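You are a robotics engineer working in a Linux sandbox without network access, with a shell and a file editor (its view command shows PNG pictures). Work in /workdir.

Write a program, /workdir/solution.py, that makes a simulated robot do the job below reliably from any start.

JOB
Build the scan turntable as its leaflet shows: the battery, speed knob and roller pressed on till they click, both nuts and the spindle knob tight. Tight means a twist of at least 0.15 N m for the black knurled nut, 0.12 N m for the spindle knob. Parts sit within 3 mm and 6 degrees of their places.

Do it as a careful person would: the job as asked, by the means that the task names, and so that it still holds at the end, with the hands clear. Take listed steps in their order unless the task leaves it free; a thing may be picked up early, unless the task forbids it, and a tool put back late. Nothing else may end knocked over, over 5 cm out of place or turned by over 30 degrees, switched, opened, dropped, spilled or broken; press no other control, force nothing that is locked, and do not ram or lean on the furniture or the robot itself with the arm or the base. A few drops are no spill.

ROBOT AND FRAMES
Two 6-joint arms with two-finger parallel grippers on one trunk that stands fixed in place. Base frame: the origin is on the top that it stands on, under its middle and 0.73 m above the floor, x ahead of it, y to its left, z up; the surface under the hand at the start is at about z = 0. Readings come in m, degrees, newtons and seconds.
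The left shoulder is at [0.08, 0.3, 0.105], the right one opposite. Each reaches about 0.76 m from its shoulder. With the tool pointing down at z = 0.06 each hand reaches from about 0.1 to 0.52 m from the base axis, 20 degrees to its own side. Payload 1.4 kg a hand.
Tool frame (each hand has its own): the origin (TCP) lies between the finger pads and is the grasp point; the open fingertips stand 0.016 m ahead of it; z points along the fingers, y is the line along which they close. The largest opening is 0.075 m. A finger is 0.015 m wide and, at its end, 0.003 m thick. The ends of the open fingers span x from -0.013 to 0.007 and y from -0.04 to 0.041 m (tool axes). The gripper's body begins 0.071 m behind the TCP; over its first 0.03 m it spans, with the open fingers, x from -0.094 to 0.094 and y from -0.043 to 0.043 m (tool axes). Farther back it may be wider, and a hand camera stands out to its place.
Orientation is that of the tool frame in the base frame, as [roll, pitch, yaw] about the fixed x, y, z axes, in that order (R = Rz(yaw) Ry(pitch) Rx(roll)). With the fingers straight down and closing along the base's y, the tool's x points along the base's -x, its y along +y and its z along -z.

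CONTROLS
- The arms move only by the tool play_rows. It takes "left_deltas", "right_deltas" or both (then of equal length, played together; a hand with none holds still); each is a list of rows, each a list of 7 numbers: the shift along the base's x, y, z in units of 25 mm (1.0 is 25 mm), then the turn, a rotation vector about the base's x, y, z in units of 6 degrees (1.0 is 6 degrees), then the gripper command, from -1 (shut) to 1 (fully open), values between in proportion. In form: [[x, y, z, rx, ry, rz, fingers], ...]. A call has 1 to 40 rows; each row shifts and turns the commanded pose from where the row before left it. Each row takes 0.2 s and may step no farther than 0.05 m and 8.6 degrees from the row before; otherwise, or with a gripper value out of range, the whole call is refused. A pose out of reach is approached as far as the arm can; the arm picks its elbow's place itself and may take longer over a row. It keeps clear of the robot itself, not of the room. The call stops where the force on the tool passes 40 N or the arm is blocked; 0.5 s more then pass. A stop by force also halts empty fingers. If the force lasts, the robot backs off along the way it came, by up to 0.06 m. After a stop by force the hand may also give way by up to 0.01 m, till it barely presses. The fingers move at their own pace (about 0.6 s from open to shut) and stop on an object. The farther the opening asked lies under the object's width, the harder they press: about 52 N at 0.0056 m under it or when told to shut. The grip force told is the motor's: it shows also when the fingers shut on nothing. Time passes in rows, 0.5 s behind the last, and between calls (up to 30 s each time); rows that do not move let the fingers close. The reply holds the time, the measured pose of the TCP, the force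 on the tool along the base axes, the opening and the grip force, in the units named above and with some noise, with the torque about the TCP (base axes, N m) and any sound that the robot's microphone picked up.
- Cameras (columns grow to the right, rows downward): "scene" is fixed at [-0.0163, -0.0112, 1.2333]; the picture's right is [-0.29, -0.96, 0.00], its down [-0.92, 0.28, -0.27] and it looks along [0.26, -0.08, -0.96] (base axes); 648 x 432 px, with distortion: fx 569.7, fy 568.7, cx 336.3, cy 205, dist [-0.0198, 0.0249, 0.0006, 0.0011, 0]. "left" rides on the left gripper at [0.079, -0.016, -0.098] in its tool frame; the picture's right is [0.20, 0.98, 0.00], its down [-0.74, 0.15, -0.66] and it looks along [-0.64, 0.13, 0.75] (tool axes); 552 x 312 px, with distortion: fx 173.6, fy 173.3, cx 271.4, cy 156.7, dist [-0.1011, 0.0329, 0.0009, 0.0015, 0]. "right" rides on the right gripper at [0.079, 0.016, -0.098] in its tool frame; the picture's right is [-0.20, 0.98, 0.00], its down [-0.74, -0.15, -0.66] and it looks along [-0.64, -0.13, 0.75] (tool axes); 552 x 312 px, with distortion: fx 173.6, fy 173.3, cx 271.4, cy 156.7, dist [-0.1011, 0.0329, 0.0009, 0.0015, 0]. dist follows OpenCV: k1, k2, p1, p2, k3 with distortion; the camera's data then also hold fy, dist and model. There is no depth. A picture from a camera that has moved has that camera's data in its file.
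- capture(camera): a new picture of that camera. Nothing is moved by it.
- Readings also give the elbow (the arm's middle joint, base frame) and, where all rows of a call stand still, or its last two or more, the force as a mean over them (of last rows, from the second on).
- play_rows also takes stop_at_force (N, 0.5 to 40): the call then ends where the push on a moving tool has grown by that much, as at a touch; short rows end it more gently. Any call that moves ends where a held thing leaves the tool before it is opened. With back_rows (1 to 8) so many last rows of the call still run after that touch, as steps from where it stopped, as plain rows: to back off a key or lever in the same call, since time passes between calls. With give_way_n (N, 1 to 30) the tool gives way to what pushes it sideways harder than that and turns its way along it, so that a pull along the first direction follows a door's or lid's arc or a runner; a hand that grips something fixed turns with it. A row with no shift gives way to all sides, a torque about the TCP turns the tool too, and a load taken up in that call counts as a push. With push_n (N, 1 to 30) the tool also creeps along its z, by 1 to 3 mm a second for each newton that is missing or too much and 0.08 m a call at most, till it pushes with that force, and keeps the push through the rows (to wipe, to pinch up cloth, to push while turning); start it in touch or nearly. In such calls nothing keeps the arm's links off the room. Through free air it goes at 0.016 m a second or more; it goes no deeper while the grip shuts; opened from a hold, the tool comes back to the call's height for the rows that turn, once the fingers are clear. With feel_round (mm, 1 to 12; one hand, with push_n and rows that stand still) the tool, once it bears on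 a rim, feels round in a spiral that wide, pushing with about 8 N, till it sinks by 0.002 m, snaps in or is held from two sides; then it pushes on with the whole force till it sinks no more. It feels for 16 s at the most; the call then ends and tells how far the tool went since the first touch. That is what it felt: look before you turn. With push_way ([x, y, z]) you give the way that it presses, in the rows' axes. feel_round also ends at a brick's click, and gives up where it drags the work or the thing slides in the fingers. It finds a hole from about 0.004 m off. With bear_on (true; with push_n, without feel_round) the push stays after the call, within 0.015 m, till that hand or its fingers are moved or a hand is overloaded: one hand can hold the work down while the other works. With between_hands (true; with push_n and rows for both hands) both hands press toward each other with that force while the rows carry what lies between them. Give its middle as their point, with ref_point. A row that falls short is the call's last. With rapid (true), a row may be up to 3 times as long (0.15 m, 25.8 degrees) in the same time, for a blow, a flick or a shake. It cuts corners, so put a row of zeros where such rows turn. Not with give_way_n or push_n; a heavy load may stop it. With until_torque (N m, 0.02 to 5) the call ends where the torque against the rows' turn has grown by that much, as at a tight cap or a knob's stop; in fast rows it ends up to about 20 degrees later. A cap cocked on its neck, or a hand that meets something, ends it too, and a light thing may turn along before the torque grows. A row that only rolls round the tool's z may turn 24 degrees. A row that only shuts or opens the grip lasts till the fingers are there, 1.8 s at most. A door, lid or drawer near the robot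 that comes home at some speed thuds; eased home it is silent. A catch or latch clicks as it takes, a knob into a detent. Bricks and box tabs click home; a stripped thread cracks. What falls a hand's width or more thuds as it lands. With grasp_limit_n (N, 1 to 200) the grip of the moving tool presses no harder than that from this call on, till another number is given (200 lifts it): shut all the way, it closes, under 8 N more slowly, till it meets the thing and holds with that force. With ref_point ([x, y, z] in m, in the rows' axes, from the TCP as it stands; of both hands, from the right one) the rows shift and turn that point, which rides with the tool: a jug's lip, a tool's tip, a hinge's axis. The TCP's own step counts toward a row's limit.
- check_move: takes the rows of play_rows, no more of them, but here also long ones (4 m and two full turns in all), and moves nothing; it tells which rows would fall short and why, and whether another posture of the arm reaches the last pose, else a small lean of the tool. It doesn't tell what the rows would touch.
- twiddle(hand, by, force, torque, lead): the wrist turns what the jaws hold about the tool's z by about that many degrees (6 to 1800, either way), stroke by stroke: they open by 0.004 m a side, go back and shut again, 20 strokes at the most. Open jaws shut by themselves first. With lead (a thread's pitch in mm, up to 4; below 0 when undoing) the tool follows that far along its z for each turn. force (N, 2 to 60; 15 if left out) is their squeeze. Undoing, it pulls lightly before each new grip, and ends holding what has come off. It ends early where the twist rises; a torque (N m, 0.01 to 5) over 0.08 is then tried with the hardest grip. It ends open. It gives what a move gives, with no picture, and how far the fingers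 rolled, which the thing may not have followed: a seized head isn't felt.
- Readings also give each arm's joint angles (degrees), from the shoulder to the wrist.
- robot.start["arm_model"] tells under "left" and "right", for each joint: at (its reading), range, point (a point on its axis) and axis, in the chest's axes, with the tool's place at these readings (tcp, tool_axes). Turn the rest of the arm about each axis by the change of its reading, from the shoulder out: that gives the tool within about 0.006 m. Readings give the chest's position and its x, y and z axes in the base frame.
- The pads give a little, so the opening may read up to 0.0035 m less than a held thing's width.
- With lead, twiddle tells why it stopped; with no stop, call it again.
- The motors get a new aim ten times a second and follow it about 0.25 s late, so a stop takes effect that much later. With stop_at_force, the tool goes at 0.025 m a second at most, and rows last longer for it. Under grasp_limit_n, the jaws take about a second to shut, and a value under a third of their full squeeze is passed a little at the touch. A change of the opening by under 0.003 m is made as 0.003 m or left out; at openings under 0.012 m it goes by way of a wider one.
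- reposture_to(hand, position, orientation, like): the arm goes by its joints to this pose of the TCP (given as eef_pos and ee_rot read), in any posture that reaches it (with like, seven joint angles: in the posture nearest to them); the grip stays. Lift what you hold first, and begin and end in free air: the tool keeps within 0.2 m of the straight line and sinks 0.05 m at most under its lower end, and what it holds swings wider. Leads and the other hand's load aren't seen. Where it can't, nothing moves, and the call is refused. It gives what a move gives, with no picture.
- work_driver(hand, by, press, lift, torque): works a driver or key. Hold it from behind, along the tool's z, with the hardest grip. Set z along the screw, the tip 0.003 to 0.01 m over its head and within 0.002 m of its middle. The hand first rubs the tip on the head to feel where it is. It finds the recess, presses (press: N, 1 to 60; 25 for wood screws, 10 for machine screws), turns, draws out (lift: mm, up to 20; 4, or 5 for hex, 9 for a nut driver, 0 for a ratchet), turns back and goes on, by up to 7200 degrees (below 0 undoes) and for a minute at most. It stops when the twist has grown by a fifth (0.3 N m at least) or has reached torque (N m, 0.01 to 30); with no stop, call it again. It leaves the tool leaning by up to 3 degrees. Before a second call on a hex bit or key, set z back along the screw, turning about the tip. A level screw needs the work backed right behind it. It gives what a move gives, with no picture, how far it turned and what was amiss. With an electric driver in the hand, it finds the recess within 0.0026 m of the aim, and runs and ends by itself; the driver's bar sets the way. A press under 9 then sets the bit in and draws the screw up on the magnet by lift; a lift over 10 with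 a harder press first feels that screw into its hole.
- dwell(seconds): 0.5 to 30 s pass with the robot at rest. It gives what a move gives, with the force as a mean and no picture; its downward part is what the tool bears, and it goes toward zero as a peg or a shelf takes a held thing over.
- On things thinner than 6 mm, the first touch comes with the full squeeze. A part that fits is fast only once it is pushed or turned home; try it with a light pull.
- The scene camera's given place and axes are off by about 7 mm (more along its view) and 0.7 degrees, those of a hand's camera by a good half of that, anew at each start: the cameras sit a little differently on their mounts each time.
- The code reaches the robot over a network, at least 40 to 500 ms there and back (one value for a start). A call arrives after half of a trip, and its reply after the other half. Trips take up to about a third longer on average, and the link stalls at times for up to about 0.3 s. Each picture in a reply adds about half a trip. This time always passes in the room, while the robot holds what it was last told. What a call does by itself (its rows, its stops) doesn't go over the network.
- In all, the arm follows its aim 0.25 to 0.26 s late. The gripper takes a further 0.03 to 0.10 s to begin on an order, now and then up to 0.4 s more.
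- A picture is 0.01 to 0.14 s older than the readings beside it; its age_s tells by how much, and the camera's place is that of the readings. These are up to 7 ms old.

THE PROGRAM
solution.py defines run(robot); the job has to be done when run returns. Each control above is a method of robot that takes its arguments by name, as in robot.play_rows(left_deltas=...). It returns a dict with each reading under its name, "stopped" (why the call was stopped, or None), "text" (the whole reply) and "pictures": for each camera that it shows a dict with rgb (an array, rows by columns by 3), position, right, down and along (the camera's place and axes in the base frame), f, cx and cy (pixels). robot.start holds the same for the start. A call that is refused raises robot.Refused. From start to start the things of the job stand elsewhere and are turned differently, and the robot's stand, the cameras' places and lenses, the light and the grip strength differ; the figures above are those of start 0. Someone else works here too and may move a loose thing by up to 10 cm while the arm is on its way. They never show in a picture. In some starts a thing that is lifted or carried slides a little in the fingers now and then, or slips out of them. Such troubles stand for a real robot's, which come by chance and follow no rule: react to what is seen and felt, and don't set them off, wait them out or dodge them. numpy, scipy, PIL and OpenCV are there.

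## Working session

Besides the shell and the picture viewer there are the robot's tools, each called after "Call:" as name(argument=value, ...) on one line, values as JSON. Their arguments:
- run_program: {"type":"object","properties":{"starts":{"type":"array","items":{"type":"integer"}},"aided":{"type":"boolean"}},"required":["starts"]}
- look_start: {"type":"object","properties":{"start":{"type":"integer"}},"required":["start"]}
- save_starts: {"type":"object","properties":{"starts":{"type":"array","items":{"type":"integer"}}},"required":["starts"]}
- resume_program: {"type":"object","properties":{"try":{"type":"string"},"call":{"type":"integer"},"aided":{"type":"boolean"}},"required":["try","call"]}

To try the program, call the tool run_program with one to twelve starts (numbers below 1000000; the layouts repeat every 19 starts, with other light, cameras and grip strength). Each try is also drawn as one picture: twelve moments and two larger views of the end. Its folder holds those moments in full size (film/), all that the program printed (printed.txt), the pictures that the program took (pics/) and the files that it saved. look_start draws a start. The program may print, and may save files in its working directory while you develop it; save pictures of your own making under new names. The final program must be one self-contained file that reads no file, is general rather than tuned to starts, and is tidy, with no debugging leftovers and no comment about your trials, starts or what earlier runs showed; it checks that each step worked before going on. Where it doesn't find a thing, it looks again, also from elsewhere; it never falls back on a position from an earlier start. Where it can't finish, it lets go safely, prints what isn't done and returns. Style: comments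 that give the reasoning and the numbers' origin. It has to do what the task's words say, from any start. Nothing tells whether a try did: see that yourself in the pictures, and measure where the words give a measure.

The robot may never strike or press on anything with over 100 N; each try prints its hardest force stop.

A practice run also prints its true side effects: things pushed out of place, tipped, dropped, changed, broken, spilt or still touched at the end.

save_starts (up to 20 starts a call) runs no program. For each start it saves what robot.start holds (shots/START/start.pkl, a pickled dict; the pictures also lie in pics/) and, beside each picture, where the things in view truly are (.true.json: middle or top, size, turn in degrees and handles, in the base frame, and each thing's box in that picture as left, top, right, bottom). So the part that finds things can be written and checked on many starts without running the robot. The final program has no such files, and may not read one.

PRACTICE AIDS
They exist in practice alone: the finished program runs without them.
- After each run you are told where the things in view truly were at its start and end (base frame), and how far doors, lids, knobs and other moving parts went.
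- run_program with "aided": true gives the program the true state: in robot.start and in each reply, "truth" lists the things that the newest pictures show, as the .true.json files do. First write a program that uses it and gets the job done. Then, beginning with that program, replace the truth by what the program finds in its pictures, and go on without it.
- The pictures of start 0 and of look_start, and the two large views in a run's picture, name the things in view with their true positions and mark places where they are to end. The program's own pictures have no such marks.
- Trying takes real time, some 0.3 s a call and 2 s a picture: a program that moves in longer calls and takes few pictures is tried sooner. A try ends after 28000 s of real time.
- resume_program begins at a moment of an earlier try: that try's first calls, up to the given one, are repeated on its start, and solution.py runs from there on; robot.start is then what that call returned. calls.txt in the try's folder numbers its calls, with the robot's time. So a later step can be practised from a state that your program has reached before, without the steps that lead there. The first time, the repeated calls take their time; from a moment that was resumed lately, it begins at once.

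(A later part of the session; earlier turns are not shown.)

```bash
cd /workdir/dev; cat src/e_scan.py src/f_arm.py
```

```text
# ---------------------------------------------------------------------------
# Finding things: each kind is drawn into the picture, to see where it explains the colours.
# ---------------------------------------------------------------------------

# A tone is log brightness, log red over green, and log blue over green, all counted from the
# mat's, so that exposure and colour cast drop out.  These are the measured tones of upper faces.
TONES = {'white': (0.5, 0.31, 0.1), 'chrome': (0.2, 0.3, 0.1), 'metal': (0.05, 0.28, 0.11), 'grey': (-0.25, 0.28, 0.17),
         'dark': (-0.6, 0.24, 0.12), 'black': (-0.75, 0.23, 0.13), 'hole': (-1, 0.25, 0.12),
         'blue': (-0.22, -0.05, 0.62), 'green': (-0.25, -0.38, -0.28), 'print': (0.15, 0.08, -0.05),
         'yellow': (-0.05, 0.5, -1.1), 'orange': (-0.15, 0.98, -0.41), 'copper': (-0.1, 0.75, -0.25),
         'red': (-0.38, 1.41, 0.23), 'wood': (0.05, 0.57, -0.25), 'mirror': (0.28, 0.14, 0.07)}
SHADE = np.array([-0.4, -0.1, -0.05])  # What a side face differs by.
TONE_WEIGHTS = np.float32([1, 2.5, 2.5])  # Brightness varies 2.5 times as much as hue does.


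def grown(mask, pixels):
    return cv2.dilate(mask.astype(np.uint8), cv2.getStructuringElement(cv2.MORPH_ELLIPSE, (2 * pixels + 1,) * 2)) > 0


class Sighting(Thing):
    """`gain` is how much of the picture's difference from bare mat the thing explains;
    `quality`, up to 1, how fully it does so, and how clear of other things it stands.  `worth`
    is how far it is believed, and `doubt` the covariance of its pose once its edges were fitted."""

    def __init__(self, shape, place, gain=0.0, quality=0.5):
        super().__init__(shape, place)
        self.gain, self.quality, self.worth, self.doubt = gain, quality, quality, None


class Scan:
    """The tones of a view, but for the pixels that the `known` convex pieces cover."""
    BORDER = 4

    def __init__(self, view, known=()):
        self.view = view = copy.copy(view)
        view.blind = view.blind.copy()
        for piece in known:
            view.blank(piece, 1)
        self.open = (view.blind == 0).astype(np.float32)
        tones = np.log(view.rgb + 12) @ np.float32([[1 / 3, 1, 0], [1 / 3, -1, -1], [1 / 3, 0, 1]])
        green = (tones[..., 1] < -0.15) & (np.abs(tones[..., 2] + 0.13) < 0.15)
        self.tones = tones - np.median(tones[green], 0) if green.any() else tones
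        # Shadows only darken the mat; glare brightens it and washes out its colour.
        light, red, blue = cv2.split(cv2.GaussianBlur(self.tones, (0, 0), 0.8))
        self.mat = self.open * ((np.abs(blue) < 0.11) & (red > -0.17) & (light > -0.7)
                                & (red < np.interp(light, [-0.7, 0, 0.4], [0.06, 0.11, 0.23])))
        pure = self.open * ~grown(self.mat == 0, 1)
        self.backdrop = (cv2.GaussianBlur(self.tones * pure[..., None], (0, 0), 6)
                         / (cv2.GaussianBlur(pure, (0, 0), 6)[..., None] + 0.01))
        self.excess = (self.tones - self.backdrop) * TONE_WEIGHTS * self.open[..., None]

    def draw(self, shape, place):
        """A patch with the thing's tones times their cover, the cover, and the patch's corner."""
        faces = []
        for solid, piece in zip(shape.solids, Thing(shape, place).pieces):
            # Of a ball, or of a solid that does not stand level, most of what shows faces up.
            level, tone = abs(place[2, 2]) > 0.9 and not isinstance(solid, Ball), np.array(TONES[solid.colour])
            top = [(piece[piece[:, 2] > piece[:, 2].max() - MM], tone)]
            faces.append([(piece, tone + SHADE * level)] + top * int(level))
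        faces = sum(sorted(faces, key=lambda solid: -length(solid[0][0].mean(0) - self.view.eye)), [])
        faces += [(carry(place, points), TONES[colour]) for points, colour in shape.patches if place[2, 2] > 0.9]
        pixels = self.view.project(np.vstack([points for points, _ in faces]))
        low = np.floor(pixels.min(0)).astype(int) - self.BORDER
        size = np.minimum(np.ceil(pixels.max(0)).astype(int) + self.BORDER + 1 - low, self.view.size)
        fine = 3 if size.max() < 50 else 1
        patch = np.zeros((*size[::-1] * fine, 4), np.float32)
        outlines = np.split(((pixels - low + 0.5) * fine).astype(np.int32), np.cumsum([len(points) for points, _ in faces]))
        for outline, (_, tone) in zip(outlines, faces):
            cv2.fillConvexPoly(patch, cv2.convexHull(outline), (*tone, 1))
        patch = cv2.GaussianBlur(cv2.resize(patch, size, interpolation=cv2.INTER_AREA), (0, 0), 0.7)
        return patch[..., :3], patch[..., 3], low

    @staticmethod
    def window(image, low, high):
        """Part of an image; it is zero beyond the image's edges."""
        return cv2.warpAffine(image, np.float32([[1, 0, -low[0]], [0, 1, -low[1]]]), high - low, flags=cv2.INTER_NEAREST)

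    def is_bare(self, thing, share=0.65):
        """Whether the picture shows the mat where this thing would be."""
        _, cover, low = self.draw(thing.shape, thing.pose)
        return (self.window(self.mat, low, low + cover.shape[::-1]) * cover).sum() > share * cover.sum()

    def match(self, shape, place, reach, count=1):
        """The best sightings of a thing within `reach` pixels of this place."""
        tones, cover, low = self.draw(shape, place)
        high = low + cover.shape[::-1]
        excess, visible, mat = (self.window(image, low - reach, high + reach) for image in (self.excess, self.open, self.mat))
        expected = (tones - cover[..., None] * self.window(self.backdrop, low, high).mean((0, 1))) * TONE_WEIGHTS
        power, body = (expected * expected).sum(2), cover > 0.1
        rim = grown(body, 3) & ~grown(body, 1)
        total = lambda image, kernel: cv2.matchTemplate(image, kernel.astype(np.float32), cv2.TM_CCORR)
        gain = 2 * total(excess, expected) - total(visible, power)
        quality = (gain / np.maximum(total((excess * excess).sum(2), body), 0.6 * power.sum() + 1e-3)
                   * np.minimum(1, total(mat, rim) / np.maximum(0.85 * total(visible, rim), 0.5 * rim.sum() + 1)))
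        score = np.maximum(gain, 0) * quality
        rows, columns = np.nonzero(score == cv2.dilate(score, np.ones((7, 7))))
        best = np.argsort(-quality[rows, columns])[:count]
        middle = carry(place, shape.middle[None])
        moved = self.view.on_plane(self.view.project(middle) + np.c_[columns[best], rows[best]] - reach, middle[0, 2])
        return [Sighting(shape, shifted(place, shift), gain[at], quality[at])
                for shift, at in zip(moved - middle, zip(rows[best], columns[best]))]

    def search(self, shape, postures, wanted, tile=64, least=0.45):
        """Sightings of a shape in any of these postures, wherever `wanted` holds for its middle.
        Within a tile of the picture a thing looks much the same, wherever it is."""
        found = []
        for corner in itertools.product(*(range(0, size, tile) for size in self.view.size)):
            corners = corner + tile * np.array([[0.5, 0.5], [0, 0], [0, 1], [1, 0], [1, 1]])
            spots = self.view.on_plane(corners, carry(postures[0], shape.middle[None])[0, 2])
            if wanted(spots).any() and self.window(self.open - self.mat, *corners[1::3].astype(int)).sum() > 8:
                for posture in postures:
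                    for seen in self.match(shape, shifted(posture, spots[0] * [1, 1, 0]), tile // 2 + 2, 3):
                        if seen.quality > least - 0.2 and wanted(seen.pose[:3, 3]):
                            found += self.match(shape, seen.pose, 3)
        return [seen for seen in found if seen.quality > least]

    def strangers(self, things):
        """Blocks over the patches that are neither mat, nor the yellow line, nor one of these things.
        Larger patches than the platter's are floor or wall."""
        labels = ndimage.label(ndimage.binary_opening((self.open > self.mat) & (self.tones[..., 2] > -0.4), np.ones((3, 3))))[0]
        for thing in things:
            pixels = np.clip(self.view.project(np.vstack(thing.pieces)), 0, self.view.size - 1).astype(int)
            labels[np.isin(labels, labels[pixels[:, 1], pixels[:, 0]])] = 0
        patches = [np.argwhere(labels == label)[:, ::-1] for label in np.unique(labels)[1:]]
        return [self.view.on_plane(pixels, 10 * MM) + 15 * MM * UP for pixels in patches if 20 < len(pixels) < 4000]


def overlap(a, b):
    """Whether two things on the table would take up the same room."""
    ends = [np.vstack(thing.pieces)[:, :2].astype(np.float32) / MM for thing in (a, b)]
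    return cv2.intersectConvexConvex(*map(cv2.convexHull, ends))[0] > 20


def likeliest(sightings):
    """The best sightings that can all be true at once."""
    kept = []
    for seen in sorted(sightings, key=lambda seen: -seen.gain * seen.quality):
        if not any(overlap(seen, other) for other in kept):
            kept.append(seen)
    return kept


# ---------------------------------------------------------------------------
# Driving an arm.
# ---------------------------------------------------------------------------

WIDEST = 0.075
# Friction keeps each joint this far behind its command (measured by reversing small steps).
SLACK = np.radians([0.25, 0.6, 0.5, 0.55, 0.43, 0.38])
# N m per radian that a joint is held off its command (from the readings while pressing on the base).
STIFFNESS = np.array([80, 80, 80, 10, 10, 10])
# Swung outward and raised, an arm is out of the other's way and of the scene camera's view.
PARKED = np.radians([-70, -10, 75, 80, 90, 0])
LINK_RADIUS = 0.04
ROW_UNITS = np.repeat([25 * MM, 6 * DEG], 3)
ROW_GRAIN = np.repeat([0.1 * MM, 0.01 * DEG], 3)  # The robot rounds each row so; unheeded, that adds up to centimetres.
STRAIGHT = 28 * DEG  # With the elbow bent less than this, small steps of the tool are big ones of the joints.


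class Arm:
    """Joint angles are those that the motors read.  `motors` turns them into the poses in which the
    robot reads and is commanded, `link` into true poses, as calibration has found them."""

    def __init__(self, robot, side):
        self.robot, self.side = robot, side
        self.link = self.motors = Linkage(robot.start['arm_model'][side], np.array(robot.start['chest position']))
        self.sounds = ''         # All that has been heard since this was last emptied.
        self.read(robot.start)
        self.mount = self.told_mount = inverse(self.tool) @ View(robot.start['pictures'][side]).told
        self.take_stand()
        self.bias = np.zeros(6)  # What it takes beyond the slack to bring the joints to their goal.
        self.span = WIDEST       # The opening that is asked for.

    def take_stand(self):
        """At first and after each stop, the robot's command is where the arm stands."""
        self.command = self.motors.forward(self.joints)  # The rows only ever shift it.
        self.aim = self.joints   # The same as motor angles.
        self.goal = self.joints  # What the joints should read by now.
        self.lag = np.zeros(6)   # The way in which each joint last moved.

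    def read(self, reply):
        value = lambda name: np.array(reply[f'{self.side}_{name}'], float)
        self.joints = np.radians(value('joint angles'))[JOINTS]
        self.sharpen(pose(value('eef_pos'), Rotation.from_euler('xyz', value('ee_rot'), degrees=True).as_matrix()))
        self.force, self.torque, self.opening = value('wrist_force'), value('ft_torque'), float(value('opening'))
        self.sounds += str(reply.get('heard') or '')

    def sharpen(self, told):
        """The joint angles are rounded more coarsely than the tool's pose."""
        finer = self.motors.inverse(told)
        if np.all(np.abs(finer - self.joints) < 2 * DEG):
            self.joints = finer

    @property
    def tool(self):
        return self.link.forward(self.joints)

    @property
    def sent(self):
        """Where the tool was last sent."""
        return self.link.forward(self.goal)

    @property
    def held_up(self):
        """How far the tool stands above where it was sent: a measure of how hard it presses."""
        return self.tool[2, 3] - self.sent[2, 3]

    def pieces(self, with_hand):
        """Convex pieces that cover the arm, with the plate that it stands on."""
        tool, points, _ = self.link.frames(self.joints)
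        foot, ball = points[0] * [1, 1, 0], Ball(1.4 * LINK_RADIUS / MM, 0, 'dark').surface(0.02)
        ends = [*points[1:5 if with_hand else 4]]
        links = [np.vstack([a + ball, b + ball]) for a, b in zip(ends, ends[1:])]
        hand = [carry(tool, piece) for piece in hand_pieces(self.opening)]
        return [foot + block((-40, 40), (-104, 104), (0, 4))] + links + hand * with_hand

    def reaches(self, joints, margin=3 * DEG):
        return self.link.room(joints) > margin

    def rows(self, aims, pace, span):
        """Rows that command these motor angles in turn, `pace` times as long as they may be, and the
        command after them.  A fast move ends softly, or the arm would swing in the next picture."""
        course = [self.aim]
        for aim in aims:
            ends = self.motors.forward(np.linspace(course[-1], aim, 9))
            steps = 8 * gap(ends[1:], ends[:-1])
            count = max(length(steps[:, :3]).max() / 0.046, length(steps[:, 3:]).max() / (8.2 * DEG),
                        np.abs(aim - course[-1]).max() / (9 * DEG)) / pace
            course += list(np.linspace(course[-1], aim, max(1, int(np.ceil(count))) + 1)[1:])
        while np.abs(course[-1] - course[-2])[:4].max() > 2 * DEG:
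            course.insert(-1, (course[-2] + course[-1]) / 2)
        rows, command = [], self.command
        for tool in self.motors.forward(np.array(course[1:])):
            step = np.round(gap(tool, command) / ROW_GRAIN) * ROW_GRAIN
            command = nudged(command, step)
            rows.append([*map(float, step / ROW_UNITS), 2 * span / WIDEST - 1])
        return rows, command

    def admits(self, tool, span):
        """Asks the robot whether it would let the hand come to this pose, or finds it too near its body."""
        joints = self.link.inverse(tool)
        rows, _ = self.rows([self.lifted(joints, 0.12), joints], 2, min(span, WIDEST))
        return 'fall short' not in self.robot.check_move(**{f'{self.side}_deltas': rows[:40]})['text']

    def drive(self, aims, pace, **options):
        """Gives why the robot stopped short of the last of these motor angles, or None."""
        rows, command = self.rows(aims, pace, self.span)
        for first in range(0, len(rows), 40):
            reply = self.robot.play_rows(**{f'{self.side}_deltas': rows[first:first + 40]}, **options)
            self.read(reply)
            if reply['stopped'] or 'out of reach' in reply['text']:
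                self.take_stand()
                return reply['stopped'] or 'out of reach'
        self.command, self.aim = command, aims[-1]
        return None

    def attempt(self, path, pace=0.3, **options):
        """Moves through these joint angles, commanding each joint ahead by its slack.  Gives why
        the robot stopped short, or None."""
        path, aims = np.atleast_2d(path), []
        if not np.all(self.reaches(path, -3 * DEG)):
            raise Setback(f'the {self.side} arm cannot reach there')
        for goal in path:
            self.lag = np.where(np.abs(goal - self.goal) > 0.06 * DEG, np.sign(goal - self.goal), self.lag)
            self.goal = goal
            aims.append(goal + self.bias + SLACK * self.lag)
        return self.drive(aims, pace, **options)

    def follow(self, path, pace=0.3):
        stop = self.attempt(path, pace)
        if stop:
            raise Setback(stop)

    def slide(self, *tools, step=8 * MM, pace=0.3):
        """Moves the tool in straight lines through these poses, by at most `step` a row."""
        way = [self.sent]
        for tool in tools:
            run = gap(tool, way[-1])
            count = 1 + int(max(length(run[:3]), 0.1 * length(run[3:])) / step)
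            way += list(nudged(way[-1], np.linspace(0, 1, count + 1)[1:, None] * run))
        self.follow(self.link.inverse(np.array(way[1:])), pace)

    def rise(self, height):
        """Goes straight up from where the tool stands, as far as the arm reaches."""
        path = self.link.inverse(raised(self.tool, np.linspace(0, height, 2 + int(height / (8 * MM)))))
        path = path[np.logical_and.accumulate(self.reaches(path, 0))]
        if len(path):
            self.follow(path)

    def pressing(self, joints, point, force):
        """The goals with which these postures press straight down on a point that the tool bears on.  A
        goal straight below it would also push sideways, as the wrist is so much softer than the arm."""
        goals = joints - force * self.link.jacobian(joints, point[None])[..., 2, :] / STIFFNESS
        return np.clip(goals, self.link.low + 2 * DEG, self.link.high - 2 * DEG)

    def push(self, point, force):
        self.follow([self.pressing(self.joints, point, force)] * 3, 0.2)

    def softness(self, point):
        """How far below a point that the tool sticks on the command must lie, for each newton."""
        rates = self.link.jacobian(self.joints, point[None])[:3]
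        return 1 / np.linalg.inv(rates / STIFFNESS @ rates.T)[2, 2]

    def relax(self):
        """Takes the pressure off what the tool bears on."""
        self.goal, self.lag = self.joints, np.zeros(6)
        self.follow(self.goal)

    def set_fingers(self, span):
        self.span = float(np.clip(span, 0, WIDEST))
        self.follow(self.goal)

    def learn(self):
        """In free air, takes what the joints lack of their goal into the bias.  Each move scatters by
        0.2 degrees in every joint, so misses of that size count only half; friction explains 1.6 at most."""
        miss = self.goal - self.joints
        self.bias = np.clip(self.bias + miss - 0.5 * np.clip(miss, -0.4 * DEG, 0.4 * DEG), -1.6 * DEG, 1.6 * DEG)

    def settle(self, point, within):
        """Corrects the command until a point of the tool (in its frame) is where it was sent."""
        for _ in range(4):
            miss = gap(self.sent @ pose(point), self.tool @ pose(point))
            if length(miss[:2]) < within and abs(miss[2]) < within + MM and length(miss[3:]) < 1.2 * DEG:
                break
            self.learn()
            lack = self.goal - self.joints
            self.lag = np.where(np.abs(lack) > 0.12 * DEG, np.sign(lack), 0.5 * self.lag)
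            self.follow(self.goal)

    def look(self):
        """A picture from the hand, with the fingers masked."""
        for _ in range(3):  # A picture is older than its readings, so the arm must have come to rest.
            before, view = self.tool, View(self.robot.capture(camera=self.side)['pictures'][self.side])
            self.sharpen(view.told @ inverse(self.told_mount))
            if length(gap(self.tool, before)[:3]) < 2 * MM:
                break
        view.arm, view.joints, view.pose = self, self.joints, self.tool @ self.mount
        for piece in hand_pieces(self.opening):
            view.blank(carry(self.tool, piece), 3)
        return view

    def clearances(self, terrain, joints, opening, load=np.zeros((0, 3))):
        """For each of a stack of postures, the room around each of the balls that fill the hand
        (its tips first) and the arm's links, and around the points of a load."""
        tool, points, _ = self.link.frames(joints)
        hand = np.vstack([finger_balls(opening), body_balls(self.mount[:3, 3]), np.c_[load, np.zeros(len(load))]])
        middles = carry(tool, hand[:, :3])
        # The robot halts a hand 30 to 70 mm from the middle of its own upper arm, so room there counts half.
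        own = (np.minimum(from_line(middles, points[..., 1, :], points[..., 2, :]),
                          from_line(middles, points[..., 1, :], points[..., 0, :] * [1, 1, 0])) - hand[:, 3] - 0.025) / 2
        shares = [(1, 0.7)] + [(2, share) for share in np.linspace(0, 1, 6)] + [(3, 1)]
        links = np.stack([points[..., i, :] * (1 - s) + points[..., i + 1, :] * s for i, s in shares], -2)
        return np.concatenate([np.minimum(terrain.distance(middles) - hand[:, 3], own),
                               terrain.distance(links) - LINK_RADIUS], -1)

    def lifted(self, joints, height):
        """The posture with the TCP straight above at this height; the tool leans outward if it has to."""
        tool = self.link.forward(joints)
        if tool[2, 3] >= height:
            return joints
        outward = -self.link.frames(joints)[2][1]
        tools = pose([*tool[:2, 3], height], turn(np.radians(np.arange(0, 76, 3))[:, None] * outward) @ tool[:3, :3])
        options = self.link.inverse(tools)
        options = options[self.reaches(options, 1 * DEG) & (options[:, 2] > STRAIGHT)]
        return options[0] if len(options) else joints

    def route(self, terrain, goal, load=np.zeros((0, 3)), floor=0.0, margin=0.018):
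        """Joint angles of a clear way to a goal: up to `floor` at least, across and down, as low as will
        do.  Near its ends a way may be as tight as they are.  Gives the way and how much room it lacks."""
        best = None
        for height in np.r_[floor, np.arange(max(floor, 0.03) + 0.02, 0.28, 0.03)]:
            sides = []
            for end in self.goal, goal:
                low = self.link.forward(end)[2, 3]
                sides.append([end] + [self.lifted(end, z) for z in np.arange(height, low + 0.005, -0.03)[::-1]])
            way = np.array(sides[0] + sides[1][::-1])
            fine = np.vstack([np.linspace(a, b, 2 + int(np.abs(b - a).max() / (1.5 * DEG))) for a, b in zip(way, way[1:])])
            clear = self.clearances(terrain, fine, self.span or self.opening, load)
            points = self.link.forward(fine)[:, :3, 3]
            needed = np.min([clear[i] - 2 * MM + 0.2 * length(points - points[i])[:, None] for i in (0, -1)], 0)
            lack = (np.minimum(needed, margin) - clear).max()
            if best is None or lack < best[1] - MM:
                best = way[1:], lack
            if lack <= 2 * MM:
                break
        return best

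    def vantages(self, terrain, target, distances, margin, slants=(20,)):
        """Clear postures in which the camera sees a point from these distances, `slants` degrees off
        the tool's z (at 39 the fingers are in the way).  Gives them and the cameras' poses."""
        grid = np.meshgrid(np.arange(0, 360, 15), np.arange(-20, 61, 10), (-20, 0, 20), slants, distances)
        yaw, tilt, bank, slant, distance = (axis.ravel() for axis in grid)
        rotation = about(2, yaw * DEG) @ about(1, -tilt * DEG) @ about(0, bank * DEG) @ TOOL_DOWN
        sight = distance[:, None] * np.c_[-np.sin(slant * DEG), 0 * slant, np.cos(slant * DEG)] + self.mount[:3, 3]
        joints = self.link.inverse(pose(target - (rotation @ sight[..., None])[..., 0], rotation))
        joints = joints[self.reaches(joints, 6 * DEG)]
        if len(joints):
            joints = joints[self.clearances(terrain, joints, WIDEST).min(1) > margin]
        return joints, self.link.forward(joints) @ self.mount if len(joints) else np.zeros((0, 4, 4))
```

```bash
cd /workdir/dev; cat src/g_calib.py src/h_table.py
```

```text
# ---------------------------------------------------------------------------
# Calibration.  The readings are off by fixed joint offsets of some degrees, and the cameras by
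# their mounts.  Pictures of the fingers, and of the base from different postures, tell both.
# ---------------------------------------------------------------------------

# Expected sizes of an arm's errors: joint offsets (6), the TCP's shift at the start (3), the lean
# of the arm's stand (2), the tool's shift on the wrist (3), the camera's shift and turn (6).
ARM_ERRORS = np.r_[np.radians([0.7, 0.7, 0.8, 3.5, 3, 3]), np.array([4, 4, 8]) * MM, [0.5 * DEG] * 2,
                   np.array([1, 1, 3]) * MM, [4 * MM] * 3, [0.4 * DEG] * 3]
# What such a calibration leaves over (play and sag), as a step of the camera.
CAMERA_SCATTER = spread(0.5 * MM, 0.15 * DEG)
FINGER_SCATTER = spread(0.3 * MM, 0.4 * DEG)


class Calibration:
    """Unknowns: the errors of each arm, then x, y and yaw of the base, counted from a first guess.
    A sighting is of the base from some joint angles, or (with no angles) of the arm's own fingers."""

    def __init__(self, arms, base):
        self.arms, self.guess = list(arms), base
        self.scales = np.r_[np.tile(ARM_ERRORS, len(self.arms)), 0.015, 0.015, 2 * DEG]
        self.values, self.info = np.zeros(len(self.scales)), np.eye(len(self.scales))
        self.sightings = []

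    def amended(self, arm, values):
        """The arm's true linkage and camera mount."""
        errors = (values * self.scales)[..., self.arms.index(arm) * len(ARM_ERRORS):]
        offsets, shift, lean, longer, mount, _ = np.split(errors, [6, 9, 11, 14, 20], -1)
        # The offsets turn the tool by degrees, yet where it starts it is only mm off.
        stand = pose(shift - offsets @ arm.motors.jacobian(arm.motors.zero)[:3].T, turn(lean @ np.eye(2, 3)))
        return arm.motors.amended(offsets, stand, longer), nudged(arm.told_mount, mount)

    def base(self, values=None):
        x, y, yaw = np.moveaxis((self.values if values is None else values)[..., -3:] * self.scales[-3:], -1, 0)
        return standing(self.guess[0, 3] + x, self.guess[1, 3] + y, yaw_of(self.guess) + yaw)

    def expected(self, arm, joints):
        """What is sighted, in the camera's frame; how each unknown moves it there; and its scatter."""
        values = self.values + 1e-4 * np.eye(len(self.values) + 1, len(self.values), -1)
        link, mount = self.amended(arm, values)
        seen = inverse(mount) if joints is None else inverse(link.forward(joints) @ mount) @ self.base(values)
        far = lever(seen[0, :3, 3])
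        return seen[0], gap(seen[1:], seen[0]).T / 1e-4, FINGER_SCATTER if joints is None else far @ CAMERA_SCATTER @ far.T

    def gain(self, arm, joints):
        """How much a picture of the base from this posture would add to what is known."""
        _, rates, scatter = self.expected(arm, joints)
        return np.linalg.slogdet(self.info + rates.T @ np.linalg.solve(3 * scatter, rates))[1]

    def sight(self, view, shape, joints):
        """Fits a shape where this view should show it, working in the camera's frame."""
        view = copy.copy(view)
        view.pose, view.blind = np.eye(4), view.blind * (joints is not None)
        seen, rates, scatter = self.expected(view.arm, joints)
        return search_fit(view, shape, seen, rates @ np.linalg.solve(self.info, rates.T) + 4 * scatter)

    def add(self, arm, joints, fit):
        self.sightings.append((arm, joints, fit.pose, np.linalg.inv(fit.info + np.eye(6))))
        for _ in range(5):
            self.info, pull = np.eye(len(self.values)), -self.values
            for arm, joints, measured, doubt in self.sightings:
                seen, rates, scatter = self.expected(arm, joints)
                miss, weight = gap(measured, seen), np.linalg.inv(doubt + scatter)
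                weight /= 1 + min(miss @ weight @ miss / 25, 20)  # One that disagrees with the rest counts less.
                self.info, pull = self.info + rates.T @ weight @ rates, pull + rates.T @ weight @ miss
            self.values = self.values + np.linalg.solve(self.info, pull)
        for arm in self.arms:
            arm.link, arm.mount = self.amended(arm, self.values)

    def learn(self, view):
        """Takes in what a hand's picture shows of the fingers and the base; tells if it shows the base."""
        # A right fit has 0.7 to 0.95 of its marks on edges, a wrong one under 0.5.
        for shape, joints in (FingerOutline(view.arm.opening), None), (BASE, view.joints):
            fit = self.sight(view, shape, joints)
            if fit.match > 0.6:
                self.add(view.arm, joints, fit)
        return fit.match > 0.6


# ---------------------------------------------------------------------------
# What is known of the table.
# ---------------------------------------------------------------------------

MAST = Shape([Cylinder(radius, 0, top, 'dark') for radius, top in ((54, 15), (40, 70), (26, 150))], pitch=9)
LEAFLET = Shape([Box((306, 433), 0, 3, 'white', sign=-1)], pitch=6)
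LEANING = pose(0 * UP, about(1, -59 * DEG)) @ pose([0.153, 0, 0])  # A leaflet, from the middle of its foot.
SMALL_PARTS = [kind for kind in KINDS if kind.radius < 0.017]  # From above they look much alike.
SURE = 1.0  # A sighting is worth more than this once a hand's camera has made out its edges.


def find_base(scan, shape):
    """The pose of the base (of this shape, with what is fitted to it), if the view shows it.  Only its
    rings and pins tell one end from the other: 0.76 or more of the edges match, against under 0.5."""
    ahead = lambda p: (p[..., 0] > 0.1) & (p[..., 0] < 0.65) & (np.abs(p[..., 1]) < 0.55)
    doubt = spread([4 * MM, 4 * MM, 8 * MM], [0.7 * DEG, 0.7 * DEG, 4 * DEG])
    fits = [search_fit(scan.view, shape, seen.pose @ standing(0, 0, half), doubt) for half in (0, np.pi)
            for seen in likeliest(scan.search(BASE, standing(0, 0, np.arange(0, 180, 10) * DEG), ahead, 128, 0.25))[:3]]
    best = max(fits, key=lambda fit: fit.match, default=None)
    note('find_base', fits=[(f.match, f.pose) for f in fits])  # DEV
    return levelled(best.pose) if best and best.match > 0.55 else None


def find_leaflets(view, base):
    """The room that the leaflets take, in strips: ours stands behind the base, the neighbour's to its left."""
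    strips, guess = [], standing(base[0, 3] + 0.14, base[1, 3])
    for doubt in spread([0.03, 0.05, MM], [0.1 * DEG, DEG, 2 * DEG]), spread([4 * MM, 0.04, MM], [0.1 * DEG, DEG, DEG]):
        fit = max((search_fit(view, LEAFLET, guess @ LEANING, doubt) for _ in range(3)), key=lambda f: f.match)
        # One that is not made out is given more room.
        place, spare = (fit.pose, 6) if fit.match > 0.5 else (guess @ LEANING, 30)
        strips += [carry(place, block((x, x + 10), (-216 - spare, 216 + spare), (-3, spare))) for x in range(-153, 153, 10)]
        guess = place @ inverse(LEANING) @ pose([0, 0.67, 0])
    return strips


def find_rack(scan, base):
    """The wooden rack's outline, as a flat piece; it is 15 mm thick."""
    rows, columns = np.nonzero(ndimage.binary_opening(length((scan.tones - TONES['wood']) * TONE_WEIGHTS) < 0.55, iterations=2))
    points = scan.view.on_plane(np.c_[columns, rows], 15 * MM) if len(rows) else np.zeros((0, 3))
    points = points[(np.abs(points[:, 0] - 0.35) < 0.3) & (np.abs(points[:, 1] - base[1, 3]) < 0.45)]
    if len(points) < 100:
        return []
    points = points[length(points - np.median(points, 0)) < 0.11]
    corners = cv2.boxPoints(cv2.minAreaRect(points[:, :2].astype(np.float32)))
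    return [np.array([[*corner, z] for corner in corners for z in (0, 15 * MM)])]


class Table:
    """The base's pose, what is fitted to it (in its frame), the loose things, and what stands fixed."""

    def __init__(self, arms):
        self.arms, self.base = arms, None
        self.fitted, self.loose = [Thing(BASE, np.eye(4))], []
        self.fixtures, self.rack, self.clutter = MAST.pieces, [], []
        self.overview = None  # The scan of the scene camera's last picture.
        self.mistakes = []    # Sightings that a closer look did not bear out.

    @property
    def build(self):
        return Thing(Assembly(self.fitted), self.base)

    def chart(self, view):
        """Finds the fixtures in a picture of the scene camera.  The wall is where the mat ends."""
        self.fixtures = MAST.pieces + find_leaflets(view, self.base)
        scan = self.scan(view)
        wall = view.on_plane(np.argwhere(ndimage.binary_opening(scan.mat, iterations=4))[::20, ::-1])[:, 0].max()
        self.fixtures.append(block((max(wall, self.base[0, 3] + 0.25) / MM, 900), (-900, 900), (0, 600)))
        self.rack = find_rack(scan, self.base)

    def scan(self, view, with_build=False):
        """A scan in which the robot and the fixtures are left out, and mostly the build too."""
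        robot = [piece for arm in self.arms for piece in arm.pieces(arm is not view.arm)]
        return Scan(view, self.fixtures + self.rack + robot + ([] if with_build else self.build.pieces))

    def terrain(self, arm, extra=()):
        """All that is in this arm's way, with the other arm as a column where it is parked.  Beyond
        our share of the table the neighbour's things are not told apart."""
        y = 300 if arm.side == 'right' else -300
        others = [block((10, 110), (y - 50, y + 50), (0, 450)), block((150, 700), (self.base[1, 3] / MM + 560, 900), (0, 90))]
        things = [piece for thing in [self.build] + self.loose for piece in thing.pieces]
        return Terrain(self.fixtures + self.rack + self.clutter + things + others + list(extra))

    def is_ours(self, points):
        return (points[..., 0] > 0.02) & (points[..., 0] < 0.72) & (np.abs(points[..., 1] - self.base[1, 3]) < 0.56)

    def needed(self, kind):
        return sum(step.kind is kind for step in STEPS) - sum(thing.shape is kind for thing in self.fitted)

    def parts(self, kind):
        """The loose things that are taken for the parts of this kind."""
        alike = [thing for thing in self.loose if thing.shape is kind and thing.worth > 0.2]
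        return sorted(alike, key=lambda thing: -thing.worth)[:self.needed(kind)]

    def foreign(self, place):
        """A malus for what lies beyond the yellow line, 0.35 m left of the base, among the neighbour's things."""
        return 2 * np.clip(place[1, 3] - self.base[1, 3] - 0.38, 0, 0.1)

    def take_in(self, scan, wanted):
        """Where `wanted` holds, forgets the things that are gone and searches by colour for the kinds
        that are not yet accounted for.  Gives the new sightings."""
        self.loose = [thing for thing in self.loose if not (wanted(thing.pose[:3, 3]) and scan.is_bare(thing))]
        kinds = [kind for kind in KINDS if sum(part.worth > SURE for part in self.parts(kind)) < self.needed(kind)]
        new = []
        for seen in likeliest([seen for kind in kinds for seen in scan.search(kind, kind.upright, wanted)]):
            mistaken = sum(old.shape is seen.shape and overlap(old, seen) for old in self.mistakes)
            seen.worth = max(0.01, seen.quality - 0.3 * mistaken - self.foreign(seen.pose))
            rivals = [thing for thing in self.loose if overlap(thing, seen)]
            if all(thing.worth < seen.worth for thing in rivals) and not overlap(seen, Thing(BASE, self.base)):
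                self.loose = [thing for thing in self.loose if thing not in rivals] + [seen]
                new.append(seen)
        return new

    def take_stock(self, view):
        """Brings all that is loose up to date from a picture of the scene camera."""
        self.overview = self.scan(view)
        self.take_in(self.overview, self.is_ours)
        self.clutter = [piece for piece in self.overview.strangers(self.loose) if self.is_ours(piece.mean(0))]
        note('stock', cam=view.pose, loose=[(t.shape, t.pose, t.worth) for t in self.loose], clutter=[c.mean(0) for c in self.clutter])  # DEV

    def identify(self, scan, thing):
        """Tells by its edges and colours in a hand's picture what a thing is, and just where.  The right
        kind has 0.6 to 0.95 of its edges matched."""
        view, others, options = scan.view, self.around(thing), []
        if len(view.edge_marks(thing.shape, thing.pose, others)[0]) < 0.5 * len(thing.edges(view.eye)):
            return
        for kind in SMALL_PARTS if thing.shape in SMALL_PARTS else [thing.shape]:
            doubt = spread(np.array([5, 5, 1.5]) * MM, np.array([0.3, 0.3, 0.01 if kind.period == 15 else 9]) * DEG)
            fit = search_fit(view, kind, levelled(thing.pose) if thing.pose[2, 3] < 7 * MM else thing.pose, doubt, others)
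            colour = max([-0.5] + [seen.quality for seen in scan.match(kind, fit.pose, 2)])
            options.append((fit.match + colour + 0.1 * (kind is thing.shape), kind, fit))
        score, kind, fit = max(options, key=lambda option: option[0])
        note('ident', was=thing.shape, worth=thing.worth, kind=kind, score=score, match=fit.match, pose=fit.pose, guess=thing.pose, cam=view.pose, tool=view.arm.tool, w=view.arm.opening)  # DEV
        if min(fit.match, score - 0.15) - self.foreign(fit.pose) > 0.58:
            thing.shape, thing.pose, thing.doubt = kind, fit.pose, fit.doubt
            thing.worth = SURE + fit.match - self.foreign(fit.pose)
            self.loose = [other for other in self.loose if other is thing or not overlap(other, thing)]
            self.clutter = [piece for piece in self.clutter if length(piece.mean(0) - fit.pose[:3, 3]) > kind.radius + 0.02]
        else:
            thing.worth = 0.0
            self.mistakes.append(copy.copy(thing))

    def examine(self, view, centre):
        """Brings the things around a point up to date from a hand's picture: colours propose, edges confirm."""
        scan = self.scan(view)
        wanted = lambda points: (length(points[..., :2] - centre[:2]) < 0.12) & self.is_ours(points)
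        for thing in [thing for thing in self.loose if wanted(thing.pose[:3, 3])]:
            self.identify(scan, thing)
        for thing in self.take_in(scan, wanted):
            self.identify(scan, thing)

    def hiding_places(self):
        """Where to look for a part: first at what has not been made out, then all over the table."""
        odd = [piece.mean(0) for piece in self.clutter] + [t.pose[:3, 3] for t in self.loose if t.worth < SURE]
        grid = [np.array([x, self.base[1, 3] + y, 0]) for x in (0.08, 0.22, 0.36, 0.5) for y in np.arange(-0.45, 0.5, 0.15)]
        places = []
        for place in sorted(odd, key=lambda p: self.foreign(pose(p))) + sorted(grid, key=lambda p: p[0]):
            if all(length(place - other) > 0.06 for other in places):
                places.append(place * [1, 1, 0])
        return places

    def bare_spots(self, terrain, kind, near):
        """Spots between the robot and the leaflet where a part can stand well clear of all else, nearest first."""
        spots = [np.array([x, y, 0]) for x in np.arange(0.18, 0.47, 0.035) for y in np.arange(-0.42, 0.3, 0.035)]
        spots = [spot for spot in spots if spot[1] < self.base[1, 3] + 0.3 and terrain.is_bare(spot, kind.radius + 0.018)
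                 and self.overview.is_bare(Thing(kind, pose(spot)), 0.9)]
        return sorted(spots, key=lambda spot: length(spot - near))

    def around(self, part):
        """The things that may hide some of a part."""
        return [self.build] + [other for other in self.loose if other is not part
                               and length(other.pose[:3, 3] - part.pose[:3, 3]) < other.shape.radius + 0.1]

    def host(self, step):
        return next(thing for thing in self.fitted if thing.shape is (step.host or BASE))

    def place(self, step, turn=0.0):
        """Pose of the step's part in the base's frame, once it is fitted."""
        return levelled(self.host(step).pose @ standing(*step.at, turn), step.seat)

    def sight_base(self, view, step, part):
        """The base's pose as this view shows it, with `part` in front; brings the step's host up to date.
        This pose shares the calibration's errors with all else in the view, so they drop out."""
        build = self.build
        away = self.base[:3, 3] - view.eye
        fit = Fit(view, build.shape, self.base, spread(1.5 * MM, 0.4 * DEG, arm=away), [part])
        if fit.match < 0.6:  # The base may have been pushed.
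            doubt = spread(1 * MM, 0.3 * DEG, arm=away) + spread([6 * MM, 6 * MM, 0], [0, 0, 3 * DEG])
            fit = max(fit, search_fit(view, build.shape, self.base, doubt, [part]), key=lambda f: f.match)
        note('base', cam=view.pose, tool=view.arm.tool, w=view.arm.opening, pose=fit.pose, match=fit.match, count=fit.count, fitted=[(t.shape, t.pose) for t in self.fitted], part=(part.shape, part.pose))  # DEV
        if fit.match < (0.35 if length(gap(fit.pose, self.base)[:3]) < 5 * MM else 0.65):
            raise Setback('the base is not where it was')
        self.base = levelled(fit.pose)
        if step.host:
            # A host has some play in its seat, and the platter may turn.
            host = self.host(step)
            others = [part] + [Thing(t.shape, fit.pose @ t.pose) for t in self.fitted if t is not host]
            doubt = spread([0.4 * MM, 0.4 * MM, 0.2 * MM], [0.1 * DEG, 0.1 * DEG, (4 if step.host is PLATTER else 1) * DEG])
            seen = Fit(view, host.shape, fit.pose @ host.pose, doubt, others)
            if seen.match > 0.45:
                host.pose = levelled(inverse(fit.pose) @ seen.pose, host.pose[2, 3])
        return fit.pose
```

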